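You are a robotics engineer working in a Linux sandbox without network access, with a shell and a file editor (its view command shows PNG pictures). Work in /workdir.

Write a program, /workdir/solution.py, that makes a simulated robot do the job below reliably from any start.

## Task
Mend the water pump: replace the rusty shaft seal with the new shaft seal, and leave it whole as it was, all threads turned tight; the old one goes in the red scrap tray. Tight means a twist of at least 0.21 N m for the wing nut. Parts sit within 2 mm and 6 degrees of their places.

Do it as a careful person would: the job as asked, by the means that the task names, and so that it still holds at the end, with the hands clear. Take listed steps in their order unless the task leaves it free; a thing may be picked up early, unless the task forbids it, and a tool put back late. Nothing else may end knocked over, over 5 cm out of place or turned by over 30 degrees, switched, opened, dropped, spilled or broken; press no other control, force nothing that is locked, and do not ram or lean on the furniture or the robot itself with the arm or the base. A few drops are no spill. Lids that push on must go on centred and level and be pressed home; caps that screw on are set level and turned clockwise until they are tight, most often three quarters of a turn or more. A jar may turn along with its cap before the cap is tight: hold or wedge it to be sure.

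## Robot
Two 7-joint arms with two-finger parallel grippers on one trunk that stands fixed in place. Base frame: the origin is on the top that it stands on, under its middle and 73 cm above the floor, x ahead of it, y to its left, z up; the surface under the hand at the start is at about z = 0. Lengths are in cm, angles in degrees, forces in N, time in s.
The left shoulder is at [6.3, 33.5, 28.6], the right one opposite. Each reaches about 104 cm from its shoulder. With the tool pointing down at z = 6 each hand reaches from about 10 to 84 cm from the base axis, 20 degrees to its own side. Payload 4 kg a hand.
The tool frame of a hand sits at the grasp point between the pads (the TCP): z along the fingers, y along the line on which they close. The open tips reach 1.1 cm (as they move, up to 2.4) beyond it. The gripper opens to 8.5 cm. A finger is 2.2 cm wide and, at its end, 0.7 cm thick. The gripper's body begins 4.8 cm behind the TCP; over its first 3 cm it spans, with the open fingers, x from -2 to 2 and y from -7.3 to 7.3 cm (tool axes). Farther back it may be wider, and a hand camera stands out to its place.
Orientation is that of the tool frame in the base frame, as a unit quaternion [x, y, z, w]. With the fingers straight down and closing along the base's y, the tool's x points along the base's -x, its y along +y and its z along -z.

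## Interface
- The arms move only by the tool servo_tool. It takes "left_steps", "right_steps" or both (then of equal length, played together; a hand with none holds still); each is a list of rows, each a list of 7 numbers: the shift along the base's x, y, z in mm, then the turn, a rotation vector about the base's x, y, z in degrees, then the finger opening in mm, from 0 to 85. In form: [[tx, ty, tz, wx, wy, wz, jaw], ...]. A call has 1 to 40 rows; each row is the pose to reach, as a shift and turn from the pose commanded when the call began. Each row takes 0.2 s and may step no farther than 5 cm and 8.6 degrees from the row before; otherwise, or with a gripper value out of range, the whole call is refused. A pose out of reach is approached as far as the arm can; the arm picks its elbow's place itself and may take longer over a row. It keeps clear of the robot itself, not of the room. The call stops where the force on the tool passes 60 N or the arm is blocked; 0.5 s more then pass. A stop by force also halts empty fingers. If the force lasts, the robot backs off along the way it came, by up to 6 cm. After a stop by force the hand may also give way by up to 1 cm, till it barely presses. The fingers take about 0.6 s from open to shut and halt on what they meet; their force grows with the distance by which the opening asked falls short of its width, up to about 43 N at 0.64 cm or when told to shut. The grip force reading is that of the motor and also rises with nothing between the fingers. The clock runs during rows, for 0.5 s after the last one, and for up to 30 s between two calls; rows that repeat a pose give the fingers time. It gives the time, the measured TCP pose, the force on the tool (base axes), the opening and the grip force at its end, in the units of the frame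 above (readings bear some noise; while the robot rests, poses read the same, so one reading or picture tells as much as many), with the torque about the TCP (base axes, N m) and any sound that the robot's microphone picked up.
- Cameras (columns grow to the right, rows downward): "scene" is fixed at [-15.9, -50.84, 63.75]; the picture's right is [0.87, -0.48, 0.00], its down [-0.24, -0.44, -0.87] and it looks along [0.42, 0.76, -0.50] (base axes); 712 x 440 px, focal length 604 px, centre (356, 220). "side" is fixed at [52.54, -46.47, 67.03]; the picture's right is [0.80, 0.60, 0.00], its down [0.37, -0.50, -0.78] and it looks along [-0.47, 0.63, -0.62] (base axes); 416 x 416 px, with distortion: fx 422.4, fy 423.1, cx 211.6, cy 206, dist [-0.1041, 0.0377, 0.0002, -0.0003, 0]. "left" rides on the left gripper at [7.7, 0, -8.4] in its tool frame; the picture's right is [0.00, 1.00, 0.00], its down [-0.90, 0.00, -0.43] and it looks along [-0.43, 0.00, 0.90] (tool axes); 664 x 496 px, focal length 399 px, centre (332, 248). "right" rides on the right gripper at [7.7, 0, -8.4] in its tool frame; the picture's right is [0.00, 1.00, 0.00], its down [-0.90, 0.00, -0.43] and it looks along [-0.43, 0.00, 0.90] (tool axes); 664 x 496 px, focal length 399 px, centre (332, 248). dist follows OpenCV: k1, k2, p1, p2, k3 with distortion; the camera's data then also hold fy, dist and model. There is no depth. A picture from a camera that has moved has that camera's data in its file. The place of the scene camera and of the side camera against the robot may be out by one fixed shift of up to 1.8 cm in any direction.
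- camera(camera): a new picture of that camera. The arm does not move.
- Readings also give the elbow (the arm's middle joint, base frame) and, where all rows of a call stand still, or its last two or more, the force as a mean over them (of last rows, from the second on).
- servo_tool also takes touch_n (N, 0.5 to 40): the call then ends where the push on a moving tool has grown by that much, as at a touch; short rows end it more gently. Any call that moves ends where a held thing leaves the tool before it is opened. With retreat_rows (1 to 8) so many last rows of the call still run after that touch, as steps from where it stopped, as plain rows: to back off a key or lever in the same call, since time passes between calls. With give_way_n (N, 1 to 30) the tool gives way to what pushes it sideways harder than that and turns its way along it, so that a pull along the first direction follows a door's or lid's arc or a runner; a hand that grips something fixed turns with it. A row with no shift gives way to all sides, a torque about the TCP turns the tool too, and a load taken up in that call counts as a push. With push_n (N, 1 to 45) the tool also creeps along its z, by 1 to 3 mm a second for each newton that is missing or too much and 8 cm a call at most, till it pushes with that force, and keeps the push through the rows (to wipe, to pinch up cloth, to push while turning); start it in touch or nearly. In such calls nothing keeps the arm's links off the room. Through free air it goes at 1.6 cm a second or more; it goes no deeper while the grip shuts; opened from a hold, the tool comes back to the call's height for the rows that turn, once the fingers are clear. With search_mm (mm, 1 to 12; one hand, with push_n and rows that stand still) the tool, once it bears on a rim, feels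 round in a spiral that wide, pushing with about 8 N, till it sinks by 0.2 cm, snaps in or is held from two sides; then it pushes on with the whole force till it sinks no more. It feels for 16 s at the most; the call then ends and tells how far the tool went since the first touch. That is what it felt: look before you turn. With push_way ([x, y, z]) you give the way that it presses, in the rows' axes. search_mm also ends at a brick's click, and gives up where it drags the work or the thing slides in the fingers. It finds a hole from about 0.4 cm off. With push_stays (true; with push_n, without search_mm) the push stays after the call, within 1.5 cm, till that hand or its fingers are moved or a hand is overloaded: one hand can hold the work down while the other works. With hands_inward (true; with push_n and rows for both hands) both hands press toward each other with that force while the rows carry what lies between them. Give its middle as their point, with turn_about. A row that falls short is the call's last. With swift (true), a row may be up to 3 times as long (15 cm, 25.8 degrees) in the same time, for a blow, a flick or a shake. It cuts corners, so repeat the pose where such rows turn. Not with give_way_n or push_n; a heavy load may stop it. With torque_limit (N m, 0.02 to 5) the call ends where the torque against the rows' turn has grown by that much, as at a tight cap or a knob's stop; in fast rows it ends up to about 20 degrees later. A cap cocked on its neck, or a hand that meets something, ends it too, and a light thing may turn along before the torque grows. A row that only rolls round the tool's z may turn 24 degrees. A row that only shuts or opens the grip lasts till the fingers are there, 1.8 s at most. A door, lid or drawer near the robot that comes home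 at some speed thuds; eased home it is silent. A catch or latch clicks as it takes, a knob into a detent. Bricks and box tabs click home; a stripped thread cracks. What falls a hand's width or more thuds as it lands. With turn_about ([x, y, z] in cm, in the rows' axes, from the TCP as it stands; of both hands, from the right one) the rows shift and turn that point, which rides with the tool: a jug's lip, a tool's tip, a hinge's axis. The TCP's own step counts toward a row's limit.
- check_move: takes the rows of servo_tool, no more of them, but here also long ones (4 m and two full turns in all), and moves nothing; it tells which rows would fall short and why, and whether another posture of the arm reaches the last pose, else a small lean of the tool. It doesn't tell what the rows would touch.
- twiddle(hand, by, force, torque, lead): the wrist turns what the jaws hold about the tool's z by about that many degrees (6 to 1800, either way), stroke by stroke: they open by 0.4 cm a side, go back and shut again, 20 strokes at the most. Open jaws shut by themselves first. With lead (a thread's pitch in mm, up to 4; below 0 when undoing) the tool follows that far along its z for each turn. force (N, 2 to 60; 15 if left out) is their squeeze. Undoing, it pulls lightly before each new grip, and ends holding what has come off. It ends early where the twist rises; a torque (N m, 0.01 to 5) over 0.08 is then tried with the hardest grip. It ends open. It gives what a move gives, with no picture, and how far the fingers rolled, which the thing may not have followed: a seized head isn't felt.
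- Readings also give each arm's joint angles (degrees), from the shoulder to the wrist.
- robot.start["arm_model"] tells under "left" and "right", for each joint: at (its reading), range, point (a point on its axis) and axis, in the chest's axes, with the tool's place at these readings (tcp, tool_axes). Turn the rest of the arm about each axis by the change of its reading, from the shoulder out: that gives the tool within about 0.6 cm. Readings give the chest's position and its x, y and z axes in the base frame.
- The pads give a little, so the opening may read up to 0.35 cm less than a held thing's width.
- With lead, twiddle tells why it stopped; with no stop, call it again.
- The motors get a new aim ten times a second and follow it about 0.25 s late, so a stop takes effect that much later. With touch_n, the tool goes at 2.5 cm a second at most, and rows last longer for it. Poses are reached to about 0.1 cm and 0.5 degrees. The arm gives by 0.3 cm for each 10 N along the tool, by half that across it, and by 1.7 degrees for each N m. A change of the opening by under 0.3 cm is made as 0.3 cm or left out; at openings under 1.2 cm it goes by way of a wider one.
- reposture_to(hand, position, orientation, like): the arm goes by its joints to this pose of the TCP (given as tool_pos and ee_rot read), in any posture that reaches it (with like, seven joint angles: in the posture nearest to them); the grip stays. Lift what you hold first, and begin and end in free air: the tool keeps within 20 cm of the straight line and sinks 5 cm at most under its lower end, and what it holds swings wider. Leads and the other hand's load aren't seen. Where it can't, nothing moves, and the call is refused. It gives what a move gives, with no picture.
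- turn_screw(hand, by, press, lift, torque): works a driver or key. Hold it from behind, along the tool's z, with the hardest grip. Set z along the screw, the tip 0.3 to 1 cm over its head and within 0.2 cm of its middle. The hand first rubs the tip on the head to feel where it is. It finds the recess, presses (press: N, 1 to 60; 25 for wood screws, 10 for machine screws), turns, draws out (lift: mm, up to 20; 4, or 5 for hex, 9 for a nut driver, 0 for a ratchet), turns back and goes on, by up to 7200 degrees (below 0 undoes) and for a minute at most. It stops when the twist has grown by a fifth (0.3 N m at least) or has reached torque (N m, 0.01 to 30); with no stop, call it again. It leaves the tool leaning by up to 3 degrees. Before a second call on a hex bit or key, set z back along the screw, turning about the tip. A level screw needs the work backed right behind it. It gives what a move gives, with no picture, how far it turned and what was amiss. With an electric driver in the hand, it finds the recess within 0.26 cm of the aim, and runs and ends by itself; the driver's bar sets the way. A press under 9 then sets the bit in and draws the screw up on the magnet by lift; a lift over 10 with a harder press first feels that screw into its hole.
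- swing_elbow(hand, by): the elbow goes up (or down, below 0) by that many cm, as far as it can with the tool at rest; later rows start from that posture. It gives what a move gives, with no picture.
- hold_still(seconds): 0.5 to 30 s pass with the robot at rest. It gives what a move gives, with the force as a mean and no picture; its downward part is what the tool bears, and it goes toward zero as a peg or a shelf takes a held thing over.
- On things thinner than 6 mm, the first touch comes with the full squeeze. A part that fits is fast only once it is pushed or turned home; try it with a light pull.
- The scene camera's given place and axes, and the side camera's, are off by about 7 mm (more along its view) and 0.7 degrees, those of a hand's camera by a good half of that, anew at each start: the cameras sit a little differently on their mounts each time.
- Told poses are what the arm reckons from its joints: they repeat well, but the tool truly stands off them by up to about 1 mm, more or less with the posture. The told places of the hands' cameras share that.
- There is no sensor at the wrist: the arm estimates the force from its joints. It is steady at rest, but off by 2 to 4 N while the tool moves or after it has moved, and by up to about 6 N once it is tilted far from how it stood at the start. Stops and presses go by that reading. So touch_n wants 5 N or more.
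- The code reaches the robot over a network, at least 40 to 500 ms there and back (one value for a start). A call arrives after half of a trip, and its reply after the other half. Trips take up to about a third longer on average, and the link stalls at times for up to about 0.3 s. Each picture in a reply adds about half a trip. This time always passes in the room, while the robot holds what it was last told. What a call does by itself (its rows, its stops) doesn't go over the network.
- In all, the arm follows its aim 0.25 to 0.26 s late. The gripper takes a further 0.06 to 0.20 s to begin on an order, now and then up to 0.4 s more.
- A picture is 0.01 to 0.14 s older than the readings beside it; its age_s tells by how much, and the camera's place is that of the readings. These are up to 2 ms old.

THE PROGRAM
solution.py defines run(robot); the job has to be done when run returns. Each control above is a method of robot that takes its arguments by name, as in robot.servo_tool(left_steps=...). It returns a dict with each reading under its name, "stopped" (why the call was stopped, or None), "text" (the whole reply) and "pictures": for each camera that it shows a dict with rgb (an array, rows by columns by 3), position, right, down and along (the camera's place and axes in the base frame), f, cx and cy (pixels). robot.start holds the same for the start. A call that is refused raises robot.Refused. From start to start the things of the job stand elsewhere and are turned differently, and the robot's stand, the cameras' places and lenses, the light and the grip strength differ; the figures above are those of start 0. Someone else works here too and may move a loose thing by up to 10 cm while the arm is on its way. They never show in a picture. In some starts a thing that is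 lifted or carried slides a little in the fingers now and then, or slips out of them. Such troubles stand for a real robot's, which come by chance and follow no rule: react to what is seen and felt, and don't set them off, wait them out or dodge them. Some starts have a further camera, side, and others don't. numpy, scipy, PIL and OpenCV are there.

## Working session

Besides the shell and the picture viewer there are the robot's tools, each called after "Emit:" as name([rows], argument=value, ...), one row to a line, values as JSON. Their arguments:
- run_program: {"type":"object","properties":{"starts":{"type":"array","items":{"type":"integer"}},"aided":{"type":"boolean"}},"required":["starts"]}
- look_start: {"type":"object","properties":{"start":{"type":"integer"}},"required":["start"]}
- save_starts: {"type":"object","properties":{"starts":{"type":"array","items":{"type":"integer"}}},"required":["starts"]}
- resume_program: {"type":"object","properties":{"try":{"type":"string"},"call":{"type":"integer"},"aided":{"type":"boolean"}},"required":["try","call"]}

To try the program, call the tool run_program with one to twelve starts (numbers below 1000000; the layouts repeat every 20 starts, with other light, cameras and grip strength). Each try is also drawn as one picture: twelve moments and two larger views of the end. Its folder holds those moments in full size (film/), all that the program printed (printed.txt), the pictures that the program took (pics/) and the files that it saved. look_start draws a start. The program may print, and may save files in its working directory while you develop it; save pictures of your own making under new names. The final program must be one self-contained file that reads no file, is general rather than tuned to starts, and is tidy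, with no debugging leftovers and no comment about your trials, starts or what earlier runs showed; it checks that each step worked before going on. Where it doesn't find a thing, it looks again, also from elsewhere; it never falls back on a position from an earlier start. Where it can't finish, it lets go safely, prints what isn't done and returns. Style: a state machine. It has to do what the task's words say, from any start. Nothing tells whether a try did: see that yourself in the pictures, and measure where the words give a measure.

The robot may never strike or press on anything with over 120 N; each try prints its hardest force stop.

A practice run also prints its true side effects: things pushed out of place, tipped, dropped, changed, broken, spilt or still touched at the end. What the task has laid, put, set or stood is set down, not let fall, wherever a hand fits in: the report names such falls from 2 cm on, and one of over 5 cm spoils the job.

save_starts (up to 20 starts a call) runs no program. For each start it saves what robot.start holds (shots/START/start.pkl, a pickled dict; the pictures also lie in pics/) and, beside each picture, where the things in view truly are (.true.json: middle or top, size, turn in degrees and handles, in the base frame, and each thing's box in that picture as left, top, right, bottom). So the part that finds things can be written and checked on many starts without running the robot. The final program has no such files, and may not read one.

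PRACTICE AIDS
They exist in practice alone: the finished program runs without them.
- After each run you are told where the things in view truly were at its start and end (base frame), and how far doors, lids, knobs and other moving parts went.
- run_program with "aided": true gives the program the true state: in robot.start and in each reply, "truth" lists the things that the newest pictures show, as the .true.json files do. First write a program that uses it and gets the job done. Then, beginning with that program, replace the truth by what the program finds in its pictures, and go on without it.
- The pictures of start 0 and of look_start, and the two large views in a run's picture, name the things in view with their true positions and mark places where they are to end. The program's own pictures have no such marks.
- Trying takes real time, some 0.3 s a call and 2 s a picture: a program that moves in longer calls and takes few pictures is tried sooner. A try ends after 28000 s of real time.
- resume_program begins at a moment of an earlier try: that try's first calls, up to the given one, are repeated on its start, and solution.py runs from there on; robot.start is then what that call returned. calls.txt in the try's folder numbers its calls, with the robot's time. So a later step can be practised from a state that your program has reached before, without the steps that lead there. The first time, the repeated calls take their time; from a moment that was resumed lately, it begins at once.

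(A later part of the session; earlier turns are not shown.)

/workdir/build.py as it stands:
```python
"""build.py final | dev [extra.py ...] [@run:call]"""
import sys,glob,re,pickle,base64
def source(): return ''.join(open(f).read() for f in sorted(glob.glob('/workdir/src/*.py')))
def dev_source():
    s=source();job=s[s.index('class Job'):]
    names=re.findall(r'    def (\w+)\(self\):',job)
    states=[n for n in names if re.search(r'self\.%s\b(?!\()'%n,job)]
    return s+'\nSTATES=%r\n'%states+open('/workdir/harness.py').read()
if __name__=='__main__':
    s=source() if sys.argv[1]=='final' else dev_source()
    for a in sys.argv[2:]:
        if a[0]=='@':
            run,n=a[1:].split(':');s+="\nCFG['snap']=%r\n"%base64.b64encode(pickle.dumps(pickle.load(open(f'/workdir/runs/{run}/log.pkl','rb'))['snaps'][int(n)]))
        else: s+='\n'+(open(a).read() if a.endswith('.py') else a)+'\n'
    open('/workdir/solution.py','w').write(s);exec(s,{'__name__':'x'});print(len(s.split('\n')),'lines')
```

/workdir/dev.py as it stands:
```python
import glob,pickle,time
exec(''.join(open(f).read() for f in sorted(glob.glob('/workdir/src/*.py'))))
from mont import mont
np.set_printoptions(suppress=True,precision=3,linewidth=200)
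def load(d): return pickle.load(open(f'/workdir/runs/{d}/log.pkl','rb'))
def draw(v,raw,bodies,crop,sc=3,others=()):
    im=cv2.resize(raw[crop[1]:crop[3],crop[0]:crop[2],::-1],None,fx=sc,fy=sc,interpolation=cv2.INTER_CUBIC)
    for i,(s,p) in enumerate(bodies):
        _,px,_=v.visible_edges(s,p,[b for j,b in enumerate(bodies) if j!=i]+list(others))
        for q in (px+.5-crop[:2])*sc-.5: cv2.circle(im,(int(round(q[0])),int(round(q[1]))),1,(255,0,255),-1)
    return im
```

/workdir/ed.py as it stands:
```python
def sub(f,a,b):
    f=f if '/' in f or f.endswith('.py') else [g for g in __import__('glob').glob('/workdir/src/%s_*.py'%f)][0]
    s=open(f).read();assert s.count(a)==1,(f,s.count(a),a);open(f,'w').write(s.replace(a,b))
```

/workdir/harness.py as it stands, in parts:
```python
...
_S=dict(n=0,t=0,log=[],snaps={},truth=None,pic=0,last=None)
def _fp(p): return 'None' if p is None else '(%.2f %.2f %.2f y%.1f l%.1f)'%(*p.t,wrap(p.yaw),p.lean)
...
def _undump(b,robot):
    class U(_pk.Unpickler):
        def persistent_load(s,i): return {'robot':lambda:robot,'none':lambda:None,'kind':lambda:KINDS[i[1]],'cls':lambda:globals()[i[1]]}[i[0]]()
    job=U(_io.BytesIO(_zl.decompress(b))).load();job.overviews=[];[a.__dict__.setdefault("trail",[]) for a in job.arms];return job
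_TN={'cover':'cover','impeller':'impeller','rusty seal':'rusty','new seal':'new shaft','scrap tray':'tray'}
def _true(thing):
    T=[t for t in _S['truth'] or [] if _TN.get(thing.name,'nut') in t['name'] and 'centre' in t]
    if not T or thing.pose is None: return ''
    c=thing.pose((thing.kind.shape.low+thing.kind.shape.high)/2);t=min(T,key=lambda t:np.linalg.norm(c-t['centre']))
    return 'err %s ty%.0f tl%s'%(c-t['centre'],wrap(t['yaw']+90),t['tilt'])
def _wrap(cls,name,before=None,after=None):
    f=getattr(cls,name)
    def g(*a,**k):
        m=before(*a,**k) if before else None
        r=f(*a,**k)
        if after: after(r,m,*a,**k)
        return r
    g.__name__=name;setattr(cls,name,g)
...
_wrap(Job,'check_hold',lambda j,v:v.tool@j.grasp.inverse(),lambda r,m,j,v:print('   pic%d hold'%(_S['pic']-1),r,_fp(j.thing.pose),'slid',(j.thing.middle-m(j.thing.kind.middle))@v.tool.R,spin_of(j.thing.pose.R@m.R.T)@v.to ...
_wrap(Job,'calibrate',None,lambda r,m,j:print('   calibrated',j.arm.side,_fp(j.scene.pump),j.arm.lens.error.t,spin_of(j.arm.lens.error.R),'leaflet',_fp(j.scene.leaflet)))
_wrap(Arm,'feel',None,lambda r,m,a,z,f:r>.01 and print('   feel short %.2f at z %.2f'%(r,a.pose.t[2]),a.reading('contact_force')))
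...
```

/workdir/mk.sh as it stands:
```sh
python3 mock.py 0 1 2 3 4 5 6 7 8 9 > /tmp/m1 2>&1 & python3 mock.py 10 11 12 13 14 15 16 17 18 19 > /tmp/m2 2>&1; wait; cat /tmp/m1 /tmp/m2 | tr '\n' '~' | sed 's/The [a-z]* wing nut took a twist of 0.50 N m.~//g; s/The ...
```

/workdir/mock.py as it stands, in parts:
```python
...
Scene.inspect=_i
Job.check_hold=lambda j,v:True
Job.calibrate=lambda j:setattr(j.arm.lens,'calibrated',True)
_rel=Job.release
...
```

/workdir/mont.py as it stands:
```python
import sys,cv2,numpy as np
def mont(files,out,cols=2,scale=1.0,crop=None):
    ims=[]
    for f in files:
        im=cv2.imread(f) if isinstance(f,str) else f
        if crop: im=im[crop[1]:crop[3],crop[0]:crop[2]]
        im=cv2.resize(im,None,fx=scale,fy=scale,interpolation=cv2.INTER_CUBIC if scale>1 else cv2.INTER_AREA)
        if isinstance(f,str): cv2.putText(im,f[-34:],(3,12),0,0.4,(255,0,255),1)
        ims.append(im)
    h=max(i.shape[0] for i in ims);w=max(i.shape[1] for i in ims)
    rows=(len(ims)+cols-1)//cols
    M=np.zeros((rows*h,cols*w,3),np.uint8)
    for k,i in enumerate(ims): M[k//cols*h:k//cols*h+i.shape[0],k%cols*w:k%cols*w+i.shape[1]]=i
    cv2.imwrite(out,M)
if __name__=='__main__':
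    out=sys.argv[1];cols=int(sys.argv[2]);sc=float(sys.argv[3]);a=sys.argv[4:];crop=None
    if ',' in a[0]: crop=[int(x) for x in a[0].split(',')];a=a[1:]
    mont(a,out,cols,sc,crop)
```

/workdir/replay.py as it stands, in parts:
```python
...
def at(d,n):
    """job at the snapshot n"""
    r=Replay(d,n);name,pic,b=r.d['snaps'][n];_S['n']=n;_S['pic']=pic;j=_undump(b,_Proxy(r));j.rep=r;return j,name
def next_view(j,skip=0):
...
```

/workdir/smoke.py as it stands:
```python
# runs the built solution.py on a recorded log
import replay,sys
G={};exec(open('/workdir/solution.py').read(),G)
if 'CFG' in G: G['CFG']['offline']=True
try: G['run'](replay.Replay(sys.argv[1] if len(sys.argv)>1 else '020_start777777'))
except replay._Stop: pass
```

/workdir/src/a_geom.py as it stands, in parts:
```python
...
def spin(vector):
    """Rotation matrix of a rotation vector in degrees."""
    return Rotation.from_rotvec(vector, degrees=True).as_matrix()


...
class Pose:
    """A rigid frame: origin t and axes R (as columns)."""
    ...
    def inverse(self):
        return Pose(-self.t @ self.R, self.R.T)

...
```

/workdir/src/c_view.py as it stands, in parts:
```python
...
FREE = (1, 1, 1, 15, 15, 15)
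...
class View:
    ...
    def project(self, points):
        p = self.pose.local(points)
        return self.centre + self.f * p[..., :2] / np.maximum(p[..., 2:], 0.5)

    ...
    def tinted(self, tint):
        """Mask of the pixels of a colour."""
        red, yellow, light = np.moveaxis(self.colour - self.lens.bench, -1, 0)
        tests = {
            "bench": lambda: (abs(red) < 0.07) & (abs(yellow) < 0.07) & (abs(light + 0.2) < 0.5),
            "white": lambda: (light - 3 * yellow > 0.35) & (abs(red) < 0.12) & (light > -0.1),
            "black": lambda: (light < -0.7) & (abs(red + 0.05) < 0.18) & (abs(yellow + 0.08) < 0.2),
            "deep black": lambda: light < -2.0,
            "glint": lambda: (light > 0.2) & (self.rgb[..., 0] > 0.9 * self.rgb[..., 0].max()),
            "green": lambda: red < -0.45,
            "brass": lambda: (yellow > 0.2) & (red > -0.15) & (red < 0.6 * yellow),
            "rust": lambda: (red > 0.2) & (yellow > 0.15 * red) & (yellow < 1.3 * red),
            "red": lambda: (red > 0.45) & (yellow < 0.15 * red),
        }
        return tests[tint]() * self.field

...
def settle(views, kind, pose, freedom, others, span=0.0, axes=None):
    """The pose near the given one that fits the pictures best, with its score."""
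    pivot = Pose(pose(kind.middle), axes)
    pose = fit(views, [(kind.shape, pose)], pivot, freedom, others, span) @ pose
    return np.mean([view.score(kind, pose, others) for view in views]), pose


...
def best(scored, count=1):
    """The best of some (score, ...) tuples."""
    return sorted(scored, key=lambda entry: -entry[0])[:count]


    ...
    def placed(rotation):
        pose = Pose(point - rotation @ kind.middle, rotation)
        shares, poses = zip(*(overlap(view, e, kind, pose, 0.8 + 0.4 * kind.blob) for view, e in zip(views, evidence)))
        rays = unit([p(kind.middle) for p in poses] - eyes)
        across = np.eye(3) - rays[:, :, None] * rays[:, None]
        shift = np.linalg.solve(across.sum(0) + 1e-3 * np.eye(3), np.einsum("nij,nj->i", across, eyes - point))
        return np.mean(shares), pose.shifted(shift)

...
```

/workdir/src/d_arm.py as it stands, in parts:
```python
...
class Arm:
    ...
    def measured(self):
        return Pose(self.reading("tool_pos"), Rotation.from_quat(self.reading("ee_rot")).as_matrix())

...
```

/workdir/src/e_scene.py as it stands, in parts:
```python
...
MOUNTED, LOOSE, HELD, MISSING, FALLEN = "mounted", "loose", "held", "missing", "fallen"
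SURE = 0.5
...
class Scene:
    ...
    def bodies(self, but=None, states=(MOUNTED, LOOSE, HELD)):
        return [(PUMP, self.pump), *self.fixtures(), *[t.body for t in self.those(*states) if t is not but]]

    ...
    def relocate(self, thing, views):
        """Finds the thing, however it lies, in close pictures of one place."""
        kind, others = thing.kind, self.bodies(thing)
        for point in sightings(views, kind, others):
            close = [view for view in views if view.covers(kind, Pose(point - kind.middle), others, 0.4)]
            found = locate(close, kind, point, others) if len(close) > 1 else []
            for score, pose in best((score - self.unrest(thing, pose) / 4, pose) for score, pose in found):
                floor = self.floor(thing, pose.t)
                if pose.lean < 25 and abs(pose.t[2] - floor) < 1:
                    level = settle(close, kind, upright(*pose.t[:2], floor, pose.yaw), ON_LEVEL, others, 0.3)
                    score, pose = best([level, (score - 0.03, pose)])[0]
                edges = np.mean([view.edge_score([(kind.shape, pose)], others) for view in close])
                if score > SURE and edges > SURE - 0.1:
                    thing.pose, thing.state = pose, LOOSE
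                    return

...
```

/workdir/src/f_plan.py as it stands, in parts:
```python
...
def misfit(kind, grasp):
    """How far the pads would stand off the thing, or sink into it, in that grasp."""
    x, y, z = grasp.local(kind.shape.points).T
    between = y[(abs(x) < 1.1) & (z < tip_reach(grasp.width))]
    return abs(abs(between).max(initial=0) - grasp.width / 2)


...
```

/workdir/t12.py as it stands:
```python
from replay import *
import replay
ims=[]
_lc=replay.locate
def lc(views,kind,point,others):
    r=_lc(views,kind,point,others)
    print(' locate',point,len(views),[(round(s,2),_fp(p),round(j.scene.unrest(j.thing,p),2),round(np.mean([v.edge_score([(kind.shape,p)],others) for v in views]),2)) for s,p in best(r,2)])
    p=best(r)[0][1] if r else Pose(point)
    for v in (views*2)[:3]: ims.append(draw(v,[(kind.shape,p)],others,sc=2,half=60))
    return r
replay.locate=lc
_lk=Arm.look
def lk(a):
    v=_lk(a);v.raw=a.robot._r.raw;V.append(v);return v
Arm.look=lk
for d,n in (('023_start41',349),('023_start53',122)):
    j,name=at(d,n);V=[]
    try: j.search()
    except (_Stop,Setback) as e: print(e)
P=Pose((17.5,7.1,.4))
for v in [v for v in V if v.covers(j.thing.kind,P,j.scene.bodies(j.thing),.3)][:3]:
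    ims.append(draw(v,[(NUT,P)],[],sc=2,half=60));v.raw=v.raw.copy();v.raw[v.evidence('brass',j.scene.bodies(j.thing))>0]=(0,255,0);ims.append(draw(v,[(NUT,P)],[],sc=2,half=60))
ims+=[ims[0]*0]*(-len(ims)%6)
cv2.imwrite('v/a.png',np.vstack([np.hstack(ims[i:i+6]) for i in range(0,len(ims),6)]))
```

View /workdir/v/a.png

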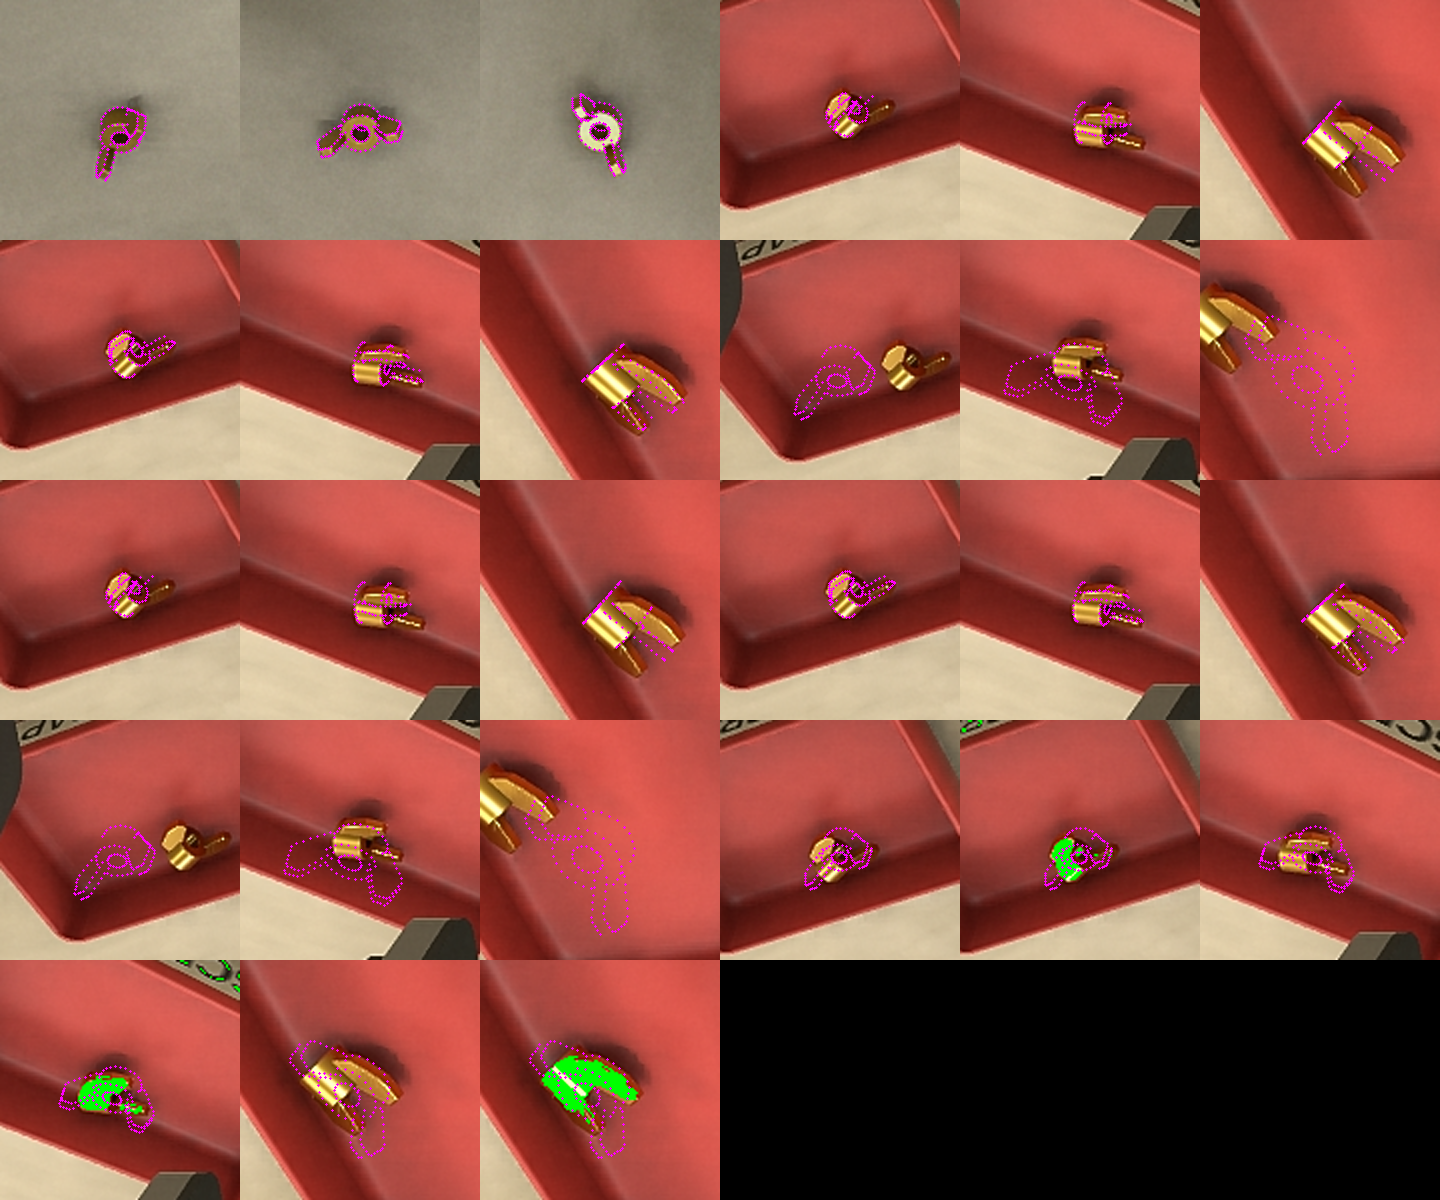

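```bash
cd /workdir && python3 - <<'E'
from ed import sub
sub('c','''    for nudges in np.random.default_rng(0).normal(0, 25, (4, 60, 3)):
        if found and SURE - 0.2 < best(found)[0][0] < SURE + 0.15:
            guesses = [placed(spin(nudge) @ pose.R) for _, pose in best(found, 2) for nudge in nudges]
            found += [settle(views, kind, pose, FREE, others, 0.3) for _, pose in best(guesses, 12)]
''','''    for nudge in np.random.default_rng(0).normal(0, 18, (40, 3)):
        for score, pose in best(found):
            if SURE - 0.2 < score < SURE + 0.15:
                guess = pose @ Pose(kind.middle, spin(nudge)) @ Pose(-kind.middle)
                found.append(settle(views, kind, guess, FREE, others, 0.4))
''')
E
time python3 t12.py | sed 's/np.float64//g' | grep -v review; cat > t11.py <<'E'
from replay import *
j,name=at('023_start53',122);V=[next_view(j) for _ in range(3)]
for v in V:
    c=v.project(np.array([17.5,7.3,1.1])).astype(int);w=(v.colour-v.lens.bench)[c[1]-16:c[1]+17:4,c[0]-16:c[0]+17:4]
    print(' '.join('%.1f/%.1f'%(a,b) for a,b,_ in w.reshape(-1,3)[::2]))
E
python3 t11.py
```

```text
[search] #349 t0 cpu1 left second wing nut bench (29.57 -24.99 7.81 y8.3 l155.0) w2.72
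 locate [ 32.25 -25.5    0.8 ] 3 [((0.7), '(32.36 -25.82 0.02 y44.5 l1.2)', 0.0, (0.51)), ((0.7), '(32.38 -25.82 0.02 y-135.7 l1.2)', 0.0, (0.52))]
[search] #122 t857 cpu13 left second wing nut bench (27.83 -4.68 24.16 y127.2 l179.7) w1.29
 locate [18.   7.5  1.8] 3 [((0.47), '(17.14 8.01 1.06 y-69.6 l90.0)', 0.0, (0.46)), ((0.47), '(17.14 8.00 1.07 y-68.4 l91.6)', 0.0, (0.43))]
 locate [19.75  7.    2.8 ] 3 [((0.47), '(17.16 8.01 1.06 y-69.9 l90.9)', 0.0, (0.45)), ((0.47), '(17.14 8.01 1.07 y-69.8 l90.6)', 0.0, (0.45))]
 locate [21.75  6.75  4.8 ] 3 []
 locate [18.   7.5  1.8] 3 [((0.47), '(17.14 8.01 1.06 y-69.6 l90.0)', 0.0, (0.46)), ((0.47), '(17.14 8.00 1.07 y-68.4 l91.6)', 0.0, (0.43))]
 locate [19.75  7.    2.8 ] 3 [((0.47), '(17.16 8.01 1.06 y-69.9 l90.9)', 0.0, (0.45)), ((0.47), '(17.14 8.01 1.07 y-69.8 l90.6)', 0.0, (0.45))]
 locate [21.75  6.75  4.8 ] 3 []
the left arm fell short
0.8/-0.1 0.8/-0.1 0.9/-0.1 0.9/-0.1 0.8/-0.1 0.8/-0.1 1.0/0.1 0.9/-0.1 0.8/-0.1 0.8/-0.1 0.9/1.0 0.8/0.6 0.8/-0.1 0.8/-0.1 0.9/0.4 0.2/0.6 0.6/0.8 0.8/0.1 0.8/-0.1 0.2/0.6 0.6/0.9 1.1/1.7 0.6/1.0 0.7/0.1 0.2/0.9 1.2/1.4 0.7/0.9 0.7/-0.1 0.2/0.6 -0.0/0.2 1.0/0.3 1.1/0.1 0.8/-0.1 0.0/0.1 1.2/0.5 1.1/0.1 1.1/-0.0 1.2/0.1 1.1/0.1 1.1/0.0 1.1/0.1
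0.8/-0.1 0.8/-0.1 0.8/-0.1 0.8/-0.1 0.8/-0.1 0.8/-0.1 0.8/-0.1 0.9/-0.0 0.8/-0.1 0.7/-0.1 1.2/1.0 1.0/1.0 0.8/0.6 0.8/-0.1 0.6/0.6 0.1/0.6 0.3/0.7 1.0/0.8 0.7/-0.0 0.3/1.2 0.4/1.0 0.6/0.8 0.8/-0.1 0.2/0.7 0.1/0.7 1.7/0.7 0.8/0.3 1.1/0.1 0.2/0.5 0.4/0.7 0.2/0.4 0.6/1.1 1.1/0.2 1.0/0.6 1.0/0.2 0.7/0.5 1.1/0.0 1.1/0.0 1.1/0.0 1.1/0.0 1.0/-0.0
0.5/-0.1 0.7/0.6 1.3/1.1 1.1/0.2 0.8/-0.1 0.3/0.6 0.3/0.6 0.7/1.1 1.0/0.6 -0.0/0.1 0.2/0.9 0.2/0.7 0.3/0.6 0.9/0.8 -0.1/0.2 0.2/0.9 0.2/0.7 0.3/0.7 -0.0/0.4 -0.0/0.2 0.2/0.9 0.3/0.6 0.3/0.7 -0.0/0.4 -0.0/0.3 0.6/0.1 0.4/0.4 0.9/0.2 0.0/0.4 0.8/1.7 0.7/-0.1 0.7/0.1 0.9/0.3 0.6/1.1 0.8/0.6 0.7/-0.1 1.1/0.1 0.9/0.4 0.6/1.0 0.9/0.3 0.7/-0.1
real	1m40.716s
user	1m40.112s
sys	0m0.816s
```

```bash
cd /workdir && python3 - <<'E'
from ed import sub
sub('c','(red > -0.15) & (red < 0.6 * yellow),','(red > -0.15) & (red < np.maximum(0.6 * yellow, 2 * yellow - 0.7)),')
sub('e','if score > SURE and edges > SURE - 0.1:','if score > SURE - 0.03 and edges > SURE - 0.13:')
sub('mock.py','Job.check_hold=lambda j,v:True','Job.check_hold=lambda j,v:True\nJob.find_hold=lambda j:j.carry')
sub('harness.py','job.overviews=[];','job.overviews=[];[t.__dict__.setdefault("dropped",False) for t in job.scene.things];')
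sub('harness.py','_wrap(Job,\'calibrate\'','''def _fh(r,m,j):
    t=j.thing;t.pose=j.arm.measured@j.grasp.inverse();print('   pic%d hold'%(_S['pic']-1),'Found' if (j.grasp.t!=m).any() else 'Unknown',_fp(t.pose),'slid 0 0 0 0 0 0 misfit%.2f'%misfit(t.kind,j.grasp),_true(t))
_wrap(Job,'find_hold',lambda j:j.grasp.t,_fh)
_wrap(Scene,'relocate',None,lambda r,m,s,t,vs:print('   pic%d relocate'%(_S['pic']-1),t.name,t.state,*([_fp(t.pose),'s%.2f'%np.mean([v.score(t.kind,t.pose,s.bodies(t)) for v in vs]),_true(t)] if t.state==LOOSE else [])))
_wrap(Job,'calibrate\'''')
s=open('x_drop.py').read();open('x_drop.py','w').write(''.join(l for l in s.splitlines(1) if not l.startswith('_wrap')))
E
(timeout 550 python3 mc.py 0:30 > /tmp/c1 2>&1 &  timeout 550 python3 mc.py 30:60 > /tmp/c2 2>&1; wait); cat /tmp/c1 /tmp/c2 | cut -c1-210 | grep -v ' l0 at.*ok'| awk '/FAIL/ || /cpu[1-9][0-9]/ || /Error/ || /line/'; cat /tmp/c1 /tmp/c2 | grep -c ' ok '
```

```text
0 ok cover l180 at [9. 6.] (pump-15+13) >o(l 33,36 y70 t70) >b(l 34,-31 y-30 t46) >p(l 24,-7 y0 t0) cpu25 
2 ok cover l180 at [24.  5.] (pump-5+17) >o(l 11,-12 y-120 t74) >b(l 17,10 y71 t43) >p(l 29,-12 y-22 t0) cpu32 
3 ok cover l180 at [17.  3.] (pump-12+5) >o(l 13,-15 y160 t37) >b(l 11,-13 y-14 t70) >p(l 29,-2 y135 t0) cpu41 
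12 ok impeller l138 at [ 32. -20.] (pump+8-3) >b(l 38,-7 y78 t70) >p(l 24,-17 y158 t0) cpu11 
13 ok cover l137 at [ 35. -26.] (pump+11-14) >b(l 34,30 y86 t76) >p(l 24,-12 y-22 t0) cpu14 
14 ok nut l110 at [14.  5.] (pump-10+12) >b(l 28,-28 y169 t64) >p(l 24,-13 y-161 t0) cpu17 
15 ok cover l137 at [39. -4.] (pump+10+13) >b(l 34,35 y-100 t82) >p(l 29,-17 y135 t0) cpu13 
16 ok impeller l180 at [ 32. -20.] (pump+3-8) >o(l 38,35 y-72 t61) >b(l 36,-28 y53 t34) >p(l 29,-12 y90 t0) cpu56 {'approach: there is no free way': 1}
18 ok cover l137 at [ 15. -23.] (pump-14-6) >o(l 34,30 y-125 t55) >b(l 26,-37 y38 t47) >p(l 29,-17 y45 t5) cpu30 
19 ok impeller l180 at [ 28. -16.] (pump+9-4) >o(l 11,10 y155 t42) >b(l 31,0 y87 t55) >p(l 19,-12 y158 t0) cpu32 
20 ok cover l137 at [10. -2.] (pump-14+5) >b(l 32,-30 y163 t91) >p(l 24,-7 y158 t0) cpu14 
26 ok cover l180 at [  5. -21.] (pump-14-4) >o(l 35,34 y-60 t67) >b(l 34,28 y-60 t55) >p(l 19,-17 y-158 t0) cpu66 {'approach: there is no free way': 1}
28 ok impeller l138 at [ 37. -18.] (pump+13-11) >o(l 33,-32 y-74 t44) >b(l 20,6 y-135 t50) >p(l 24,-7 y90 t0) cpu26 
30 FAIL nut l92 at [22. -4.] (pump-7+3)  cpu37 {'Giving up: no hand can get at the first wing nut.': 1}
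31 ok impeller l180 at [43. -6.] (pump+14+6) >b(l 38,43 y-60 t67) >p(l 29,-12 y158 t0) cpu14 
32 ok cover l137 at [ 34. -23.] (pump+10-6) >b(l 28,36 y-49 t90) >p(l 24,-17 y45 t5) cpu15 
33 ok cover l137 at [  7. -20.] (pump-17-8) >o(l 32,30 y-14 t73) >b(l 34,25 y163 t33) >p(l 24,-12 y-90 t0) cpu43 
34 ok nut l92 at [ 31. -14.] (pump+7-7) >o(l 18,-22 y159 t39) >b(l 24,-22 y143 t26) >p(l 24,-13 y-161 t0) cpu26 
40 ok impeller l180 at [ 17. -25.] (pump-7-18) >b(l 9,-19 y-15 t67) >p(l 24,-7 y-22 t0) cpu13 
45 ok cover l137 at [  8. -15.] (pump-16-3) >b(l 21,37 y-69 t91) >b(l 34,36 y-165 t20) >p(l 24,-12 y135 t0) cpu45 {'approach: there is no free way': 1}
59
```

```bash
cd /workdir && bash mk.sh | grep -c OK; bash -c 'grep -h "^6 " -A3 /tmp/m1 | cut -c1-400'; python3 build.py dev x_drop.py 'SEED=0' && python3 smoke.py | tail -2 | cut -c1-200
```

```text
20
6 [ 19. -17.] [ 14.9 -25.6] [array([  5., 200.]), array([  9., 204.])] The first wing nut took a twist of 0.50 N m.
The second wing nut took a twist of 0.50 N m.
The pump is mended.
    fir>b(l 26,-32 y100 t0) sec>b(l 33,14 y140 t0) cov>b(l 34,29 y172 t0) imp>b(l 6,-13 y10 t0) rus>t(l 17,3 y75 t0) new>b(l 40,10 y-117 t0) new>p(l 19,-17 y-117 t0) imp>p(l 19,-17 y-90 t0) cov>p(l 19,-17 y-90 t0) fir>p(l 19,-23 y10 t0) sec>p(l 19,-11 y14 t0) t944 cpu20
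1872 lines
[recover] #65 t200 cpu15 left first wing nut bench (13.99 -5.91 14.65 y19.9 l179.7) w3.15
replay ends at 65 servo_tool
```

Emit:
run_program(starts=[46,41,44,45,49,53,56,47,51,52], aided=true)

```text
start 46: the program ran to its end; ended at 4249 s after 1177 calls; force stops 0; side effects: none; picture: runs/024_start46/film.png
truly, at the start (base frame, cm): new shaft seal middle [14.9, -25.6, 0.8], turned 119.0 degrees; pump cover middle [17.8, -17.0, 13.4], turned -90.0 degrees; wing nut middle [19.0, -11.4, 15.0], turned -90.0 degrees; wing nut middle [19.0, -22.6, 15.0], turned -90.0 degrees; red scrap tray top [16.7, 3.0, 0.4], turned 17.0 degrees; leaflet middle [42.1, -19.8, 13.3], turned -72.0 degrees
truly, at the end (base frame, cm): new shaft seal middle [14.9, -25.6, 0.8], turned 119.0 degrees; brass impeller middle [19.0, -17.0, 13.2], turned -94.0 degrees; pump cover middle [18.9, -16.3, 13.8], turned -130.0 degrees; wing nut middle [32.8, 13.7, 1.0], turned -131.0 degrees; wing nut middle [26.0, -32.0, 1.0], turned -170.0 degrees; red scrap tray top [16.7, 3.0, 0.4], turned 17.0 degrees; leaflet middle [42.1, -19.8, 13.3], turned -72.0 degrees; red scrap tray middle [16.7, 3.0, 1.5], turned 17.0 degrees
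8.53
[search] #1175 t4245 cpu2118 right cover bench (22.03 -13.96 24.50 y105.8 l179.9) w8.53
Giving up: could not find the cover.
[let_go] #1175 t4245 cpu2118 right cover bench (22.03 -13.96 24.50 y105.8 l179.9) w8.53
[report] #1177 t4249 cpu2119 right cover bench (22.03 -13.96 26.00 y105.8 l179.9) w8.53
Not done: the new seal is not on the pump; the cover is not on the pump; the first wing nut is not on the pump; the second wing nut is not on the pump; the rusty seal is not in the scrap tray.

start 41: the program ran to its end; ended at 1156 s after 510 calls; force stops 0; side effects: pu seal old was dropped, not set down; picture: runs/024_start41/film.png
truly, at the start (base frame, cm): new shaft seal middle [31.9, 9.5, 0.8], turned 110.0 degrees; brass impeller middle [24.0, -7.0, 13.2], turned -90.0 degrees; pump cover middle [22.8, -7.0, 13.4], turned -90.0 degrees; wing nut middle [24.0, -1.4, 15.0], turned -90.0 degrees; wing nut middle [24.0, -12.6, 15.0], turned -90.0 degrees; red scrap tray top [14.5, 11.7, 0.4], turned -68.0 degrees; leaflet middle [51.2, -13.9, 13.3], turned -84.0 degrees
truly, at the end (base frame, cm): new shaft seal middle [24.0, -7.0, 11.5], turned 34.0 degrees; brass impeller middle [24.0, -7.0, 13.2], turned -88.0 degrees; pump cover middle [22.8, -7.0, 13.4], turned -90.0 degrees; wing nut middle [24.0, -1.4, 15.7], turned -64.0 degrees; wing nut middle [24.0, -12.6, 15.7], turned -71.0 degrees; rusty shaft seal middle [14.5, 11.7, 1.2], turned -87.0 degrees; red scrap tray top [14.6, 11.7, 0.4], turned -68.0 degrees; red scrap tray middle [14.6, 11.7, 1.5], turned -68.0 degrees; leaflet middle [51.2, -13.9, 13.3], turned -84.0 degrees
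ic95 inspect second wing nut (24.01 -1.34 14.74 y-154.2 l0.0) s0.76 err [ 0.01  0.06 -0.01] ty26 tl0
[choose] #508 t1148 cpu254 left second wing nut pump (23.95 -1.36 22.37 y-154.1 l179.9) w4.52
[choose] #508 t1148 cpu254 left second wing nut pump (23.95 -1.36 22.37 y-154.1 l179.9) w4.52
[withdraw] #508 t1148 cpu254 left second wing nut pump (23.95 -1.36 22.37 y-154.1 l179.9) w4.52
[report] #510 t1156 cpu254 left second wing nut pump (23.95 -1.36 32.00 y-154.1 l179.9) w4.52
The pump is mended.

start 44: the program ran to its end; ended at 647 s after 287 calls; force stops 0; side effects: pu nut0 is still touched; picture: runs/024_start44/film.png
truly, at the start (base frame, cm): new shaft seal middle [30.5, 4.0, 0.8], turned 51.0 degrees; brass impeller middle [24.0, -7.0, 13.2], turned -90.0 degrees; pump cover middle [22.8, -7.0, 13.4], turned -90.0 degrees; wing nut middle [24.0, -1.4, 15.0], turned -90.0 degrees; wing nut middle [24.0, -12.6, 15.0], turned -90.0 degrees; red scrap tray top [15.0, 10.2, 0.4], turned -150.0 degrees; leaflet middle [49.4, -10.0, 13.3], turned -83.0 degrees
truly, at the end (base frame, cm): new shaft seal middle [30.5, 4.0, 0.8], turned 51.0 degrees; pump cover middle [22.8, -7.0, 13.4], turned -90.0 degrees; wing nut middle [29.2, 18.5, 21.2], turned -166.0 degrees; wing nut middle [24.3, -19.5, 1.0], turned -170.0 degrees; red scrap tray top [15.0, 10.2, 0.4], turned -150.0 degrees; red scrap tray middle [15.0, 10.2, 1.5], turned -150.0 degrees; leaflet middle [49.4, -10.0, 13.3], turned -83.0 degrees
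1 19.88 23.76 y105.5 l120.8) w3.19
   >> #287 servo_tool left hand out of reach, approached as far as the arm can: row 3 (row 3: joint 4, 6, 7 at its end (1 is at the shoulder); short by 1.0 cm and 4.0 degrees)
let_go: the left arm fell short
[report] #287 t647 cpu114 left second wing nut bench (29.21 19.67 22.77 y103.7 l122.8) w3.19
Not done: the new seal is not on the pump; the first wing nut is not on the pump; the second wing nut is not on the pump; the rusty seal is not in the scrap tray.

start 45: the program ran to its end; ended at 3899 s after 939 calls; force stops 0; side effects: none; picture: runs/024_start45/film.png
truly, at the start (base frame, cm): new shaft seal middle [29.1, -1.1, 0.8], turned 105.0 degrees; brass impeller middle [24.0, -12.0, 13.2], turned -90.0 degrees; pump cover middle [22.8, -12.0, 13.4], turned -90.0 degrees; wing nut middle [24.0, -6.4, 15.0], turned -90.0 degrees; wing nut middle [24.0, -17.6, 15.0], turned -90.0 degrees; red scrap tray top [18.0, 16.9, 0.4], turned -92.0 degrees; leaflet middle [49.3, -1.2, 13.3], turned -81.0 degrees; red scrap tray middle [18.0, 16.9, 1.5], turned -92.0 degrees
truly, at the end (base frame, cm): new shaft seal middle [29.1, -1.1, 0.8], turned 105.0 degrees; brass impeller middle [24.0, -12.0, 13.2], turned -90.0 degrees; pump cover middle [10.7, -23.5, 3.0], turned 0.0 degrees; wing nut middle [22.7, -2.1, 1.0], turned -170.0 degrees; wing nut middle [25.0, -27.0, 1.0], turned 10.0 degrees; red scrap tray top [18.0, 16.9, 0.4], turned -92.0 degrees
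.1 l165.3) w8.53
[search] #937 t3896 cpu3236 left cover bench (26.89 16.37 46.70 y-0.1 l165.3) w8.53
Giving up: could not find the cover.
[let_go] #937 t3896 cpu3236 left cover bench (26.89 16.37 46.70 y-0.1 l165.3) w8.53
[report] #939 t3899 cpu3236 left cover bench (26.89 16.37 46.70 y-0.1 l165.3) w8.53
Not done: the new seal is not on the pump; the cover is not on the pump; the first wing nut is not on the pump; the second wing nut is not on the pump; the rusty seal is not in the scrap tray.

start 49: the program ran to its end; ended at 1230 s after 524 calls; force stops 1, the hardest at 64 N; side effects: none; picture: runs/024_start49/film.png
truly, at the start (base frame, cm): new shaft seal middle [16.0, 10.6, 0.8], turned -54.0 degrees; brass impeller middle [29.0, -12.0, 13.2], turned -90.0 degrees; pump cover middle [27.8, -12.0, 13.4], turned -90.0 degrees; wing nut middle [29.0, -6.4, 15.0], turned -90.0 degrees; wing nut middle [29.0, -17.6, 15.0], turned -90.0 degrees; red scrap tray top [33.5, 8.7, 0.4], turned -54.0 degrees; leaflet middle [53.6, -13.0, 13.3], turned -89.0 degrees; red scrap tray middle [33.5, 8.7, 1.5], turned -54.0 degrees
truly, at the end (base frame, cm): new shaft seal middle [29.0, -12.0, 11.5], turned -19.0 degrees; brass impeller middle [29.0, -12.0, 13.2], turned 153.0 degrees; pump cover middle [27.8, -12.0, 13.4], turned -90.0 degrees; wing nut middle [29.0, -6.4, 15.7], turned -66.0 degrees; wing nut middle [29.0, -17.6, 15.7], turned 111.0 degrees; rusty shaft seal middle [33.5, 8.7, 1.2], turned -72.0 degrees; red scrap tray top [33.5, 8.7, 0.4], turned -54.0 degrees; leaflet middle [53.6, -13.0, 13.3], turned -89.0 degrees; red scrap tray middle [33.5, 8.7, 1.5], turned -54.0 degrees
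23 cpu345 left second wing nut pump (29.03 -6.41 22.38 y-155.2 l179.9) w4.51
[choose] #522 t1223 cpu345 left second wing nut pump (29.03 -6.41 22.38 y-155.2 l179.9) w4.51
[withdraw] #522 t1223 cpu345 left second wing nut pump (29.03 -6.41 22.38 y-155.2 l179.9) w4.51
   >> #523 servo_tool stops so far: 1, the hardest at 64 N
   >> #524 servo_tool stops so far: 1, the hardest at 64 N
[report] #524 t1230 cpu345 left second wing nut pump (29.03 -6.41 32.00 y-155.2 l179.9) w4.51
The pump is mended.

start 53: the program ran to its end; ended at 2029 s after 709 calls; force stops 0; side effects: pu seal old was dropped, not set down; picture: runs/024_start53/film.png
truly, at the start (base frame, cm): new shaft seal middle [25.2, -25.6, 0.8], turned 52.0 degrees; pump cover middle [22.8, -12.0, 13.4], turned -90.0 degrees; wing nut middle [24.0, -6.4, 15.0], turned -90.0 degrees; wing nut middle [24.0, -17.6, 15.0], turned -90.0 degrees; red scrap tray top [20.8, 6.7, 0.4], turned 83.0 degrees; leaflet middle [50.7, -20.5, 13.3], turned -76.0 degrees
truly, at the end (base frame, cm): new shaft seal middle [24.0, -12.0, 11.5], turned 58.0 degrees; brass impeller middle [24.0, -12.0, 13.2], turned -27.0 degrees; pump cover middle [22.8, -12.0, 13.4], turned -90.0 degrees; wing nut middle [24.0, -6.4, 15.7], turned 111.0 degrees; wing nut middle [24.0, -17.6, 15.7], turned -73.0 degrees; rusty shaft seal middle [20.9, 4.5, 1.2], turned 87.0 degrees; red scrap tray top [20.8, 7.0, 0.4], turned 83.0 degrees; red scrap tray middle [20.8, 7.0, 1.5], turned 83.0 degrees; leaflet middle [50.9, -20.5, 13.3], turned -77.0 degrees
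32 inspect second wing nut (24.02 -6.41 14.68 y-158.9 l0.0) s0.75 err [ 0.01 -0.02 -0.07] ty-159 tl0
[choose] #707 t2020 cpu637 left second wing nut pump (23.95 -6.40 22.42 y-158.3 l179.9) w4.52
[choose] #707 t2020 cpu637 left second wing nut pump (23.95 -6.40 22.42 y-158.3 l179.9) w4.52
[withdraw] #707 t2020 cpu637 left second wing nut pump (23.95 -6.40 22.42 y-158.3 l179.9) w4.52
[report] #709 t2028 cpu637 left second wing nut pump (23.95 -6.40 32.00 y-158.3 l179.9) w4.52
The pump is mended.

start 56: the program ran to its end; ended at 2712 s after 839 calls; force stops 0; side effects: pu cover on the floor; pu impeller was dropped, not set down; pu cover was dropped, not set down; picture: runs/024_start56/film.png
truly, at the start (base frame, cm): new shaft seal middle [37.9, -6.4, 0.8], turned -130.0 degrees; brass impeller middle [29.0, -12.0, 13.2], turned -90.0 degrees; pump cover middle [27.8, -12.0, 13.4], turned -90.0 degrees; wing nut middle [29.0, -6.4, 15.0], turned -90.0 degrees; wing nut middle [29.0, -17.6, 15.0], turned -90.0 degrees; red scrap tray top [30.3, 10.4, 0.4], turned -68.0 degrees; red scrap tray middle [30.3, 10.4, 1.5], turned -68.0 degrees; leaflet middle [56.9, -18.5, 13.3], turned -96.0 degrees
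truly, at the end (base frame, cm): new shaft seal middle [29.0, -12.0, 11.5], turned 157.0 degrees; pump cover middle [-42.2, -1.3, -67.8], turned 164.0 degrees; wing nut middle [15.7, -3.7, 1.0], turned 136.0 degrees; wing nut middle [25.0, -26.9, 1.0], turned -169.0 degrees; red scrap tray top [29.7, 11.3, 0.4], turned -73.0 degrees; red scrap tray middle [29.7, 11.3, 1.5], turned -73.0 degrees
[choose] #757 t2478 cpu665 left cover bench (-0.31 -19.10 34.89 y3.6 l179.8) w8.52
[search] #757 t2478 cpu665 left cover bench (-0.31 -19.10 34.89 y3.6 l179.8) w8.52
Giving up: could not find the cover anywhere.
[let_go] #836 t2702 cpu701 left cover bench (0.58 14.00 16.16 y-180.0 l165.0) w8.52
[report] #839 t2712 cpu701 left cover bench (0.58 14.00 26.00 y-180.0 l165.0) w8.52
Not done: the cover is not on the pump; the first wing nut is not on the pump; the second wing nut is not on the pump.

start 47: the program ran to its end; ended at 1172 s after 503 calls; force stops 0; side effects: none; picture: runs/024_start47/film.png
truly, at the start (base frame, cm): new shaft seal middle [4.0, -16.1, 0.8], turned 170.0 degrees; pump cover middle [17.8, -17.0, 13.4], turned -90.0 degrees; wing nut middle [19.0, -11.4, 15.0], turned -90.0 degrees; wing nut middle [19.0, -22.6, 15.0], turned -90.0 degrees; red scrap tray top [14.3, 13.0, 0.4], turned -112.0 degrees; leaflet middle [45.6, -19.4, 13.3], turned -78.0 degrees
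truly, at the end (base frame, cm): new shaft seal middle [19.0, -17.0, 11.5], turned -121.0 degrees; brass impeller middle [19.0, -17.0, 13.2], turned -87.0 degrees; pump cover middle [17.8, -17.0, 13.4], turned -90.0 degrees; wing nut middle [19.0, -22.6, 15.7], turned -79.0 degrees; wing nut middle [19.0, -11.4, 15.7], turned 99.0 degrees; rusty shaft seal middle [13.2, 10.8, 1.2], turned 20.0 degrees; red scrap tray top [14.3, 13.0, 0.4], turned -112.0 degrees; leaflet middle [45.8, -19.3, 13.3], turned -79.0 degrees; red scrap tray middle [14.3, 13.0, 1.5], turned -112.0 degrees
spect second wing nut (18.94 -11.23 14.60 y-169.7 l0.0) s0.76 err [-0.07  0.17 -0.15] ty-171 tl0
[choose] #501 t1164 cpu310 left second wing nut pump (18.93 -11.24 22.34 y-169.9 l179.7) w4.52
[choose] #501 t1164 cpu310 left second wing nut pump (18.93 -11.24 22.34 y-169.9 l179.7) w4.52
[withdraw] #501 t1164 cpu310 left second wing nut pump (18.93 -11.24 22.34 y-169.9 l179.7) w4.52
[report] #503 t1172 cpu310 left second wing nut pump (18.93 -11.24 32.00 y-169.9 l179.7) w4.52
The pump is mended.

start 51: the program ran to its end; ended at 1554 s after 592 calls; force stops 0; side effects: pu seal old was dropped, not set down; picture: runs/024_start51/film.png
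truly, at the start (base frame, cm): new shaft seal middle [27.2, -27.0, 0.8], turned 45.0 degrees; brass impeller middle [29.0, -12.0, 13.2], turned -90.0 degrees; pump cover middle [27.8, -12.0, 13.4], turned -90.0 degrees; wing nut middle [29.0, -6.4, 15.0], turned -90.0 degrees; wing nut middle [29.0, -17.6, 15.0], turned -90.0 degrees; red scrap tray top [16.6, 11.6, 0.4], turned -82.0 degrees; leaflet middle [56.8, -12.7, 13.3], turned -100.0 degrees
truly, at the end (base frame, cm): new shaft seal middle [29.0, -12.0, 11.5], turned 169.0 degrees; brass impeller middle [33.9, 15.1, 1.0], turned -68.0 degrees; pump cover middle [33.3, 1.7, 3.0], turned -132.0 degrees; wing nut middle [38.9, 2.4, 1.0], turned -99.0 degrees; wing nut middle [13.9, -13.9, 1.0], turned -51.0 degrees; rusty shaft seal middle [16.5, 11.7, 1.2], turned 50.0 degrees; red scrap tray top [16.5, 11.6, 0.4], turned -82.0 degrees; red scrap tray middle [16.5, 11.6, 1.5], turned -82.0 degrees; leaflet middle [56.8, -12.7, 13.3], turned -100.0 degrees
4 23.00 y-127.7 l176.8) w8.51
   >> #592 servo_tool left hand out of reach, approached as far as the arm can: row 1 (row 1: the arm would meet the robot's body; short by 0.3 cm and 0.0 degrees)
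let_go: the left arm fell short
[report] #592 t1554 cpu348 left new seal bench (22.02 10.74 23.00 y-127.7 l176.8) w8.51
Not done: the new seal is not on the pump; the impeller is not on the pump; the cover is not on the pump; the first wing nut is not on the pump; the second wing nut is not on the pump.

start 52: the program ran to its end; ended at 1395 s after 566 calls; force stops 0; side effects: pu seal old was dropped, not set down; picture: runs/024_start52/film.png
truly, at the start (base frame, cm): new shaft seal middle [33.1, -28.4, 0.8], turned -3.0 degrees; pump cover middle [22.8, -17.0, 13.4], turned -90.0 degrees; wing nut middle [24.0, -11.4, 15.0], turned -90.0 degrees; wing nut middle [24.0, -22.6, 15.0], turned -90.0 degrees; red scrap tray top [23.8, 4.1, 0.4], turned -169.0 degrees; leaflet middle [51.8, -24.5, 13.3], turned -101.0 degrees
truly, at the end (base frame, cm): new shaft seal middle [24.0, -17.0, 11.5], turned -13.0 degrees; brass impeller middle [24.0, -17.0, 13.2], turned -28.0 degrees; pump cover middle [22.8, -17.0, 13.4], turned -90.0 degrees; wing nut middle [24.0, -11.4, 15.7], turned -70.0 degrees; wing nut middle [24.0, -22.6, 15.7], turned 105.0 degrees; rusty shaft seal middle [25.3, 4.4, 1.6], turned 120.0 degrees; red scrap tray top [23.7, 4.2, 0.4], turned -168.0 degrees; red scrap tray middle [23.7, 4.2, 1.5], turned -168.0 degrees; leaflet middle [51.8, -24.5, 13.3], turned -101.0 degrees
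   pic105 inspect second wing nut (23.99 -11.41 14.73 y20.3 l0.0) s0.73 err [-0.01 -0.01 -0.02] ty20 tl0
[choose] #564 t1387 cpu392 left second wing nut pump (24.00 -11.39 22.38 y20.1 l179.8) w4.51
[choose] #564 t1387 cpu392 left second wing nut pump (24.00 -11.39 22.38 y20.1 l179.8) w4.51
[withdraw] #564 t1387 cpu392 left second wing nut pump (24.00 -11.39 22.38 y20.1 l179.8) w4.51
[report] #566 t1395 cpu393 left second wing nut pump (24.00 -11.39 32.00 y20.1 l179.8) w4.51
The pump is mended.
```

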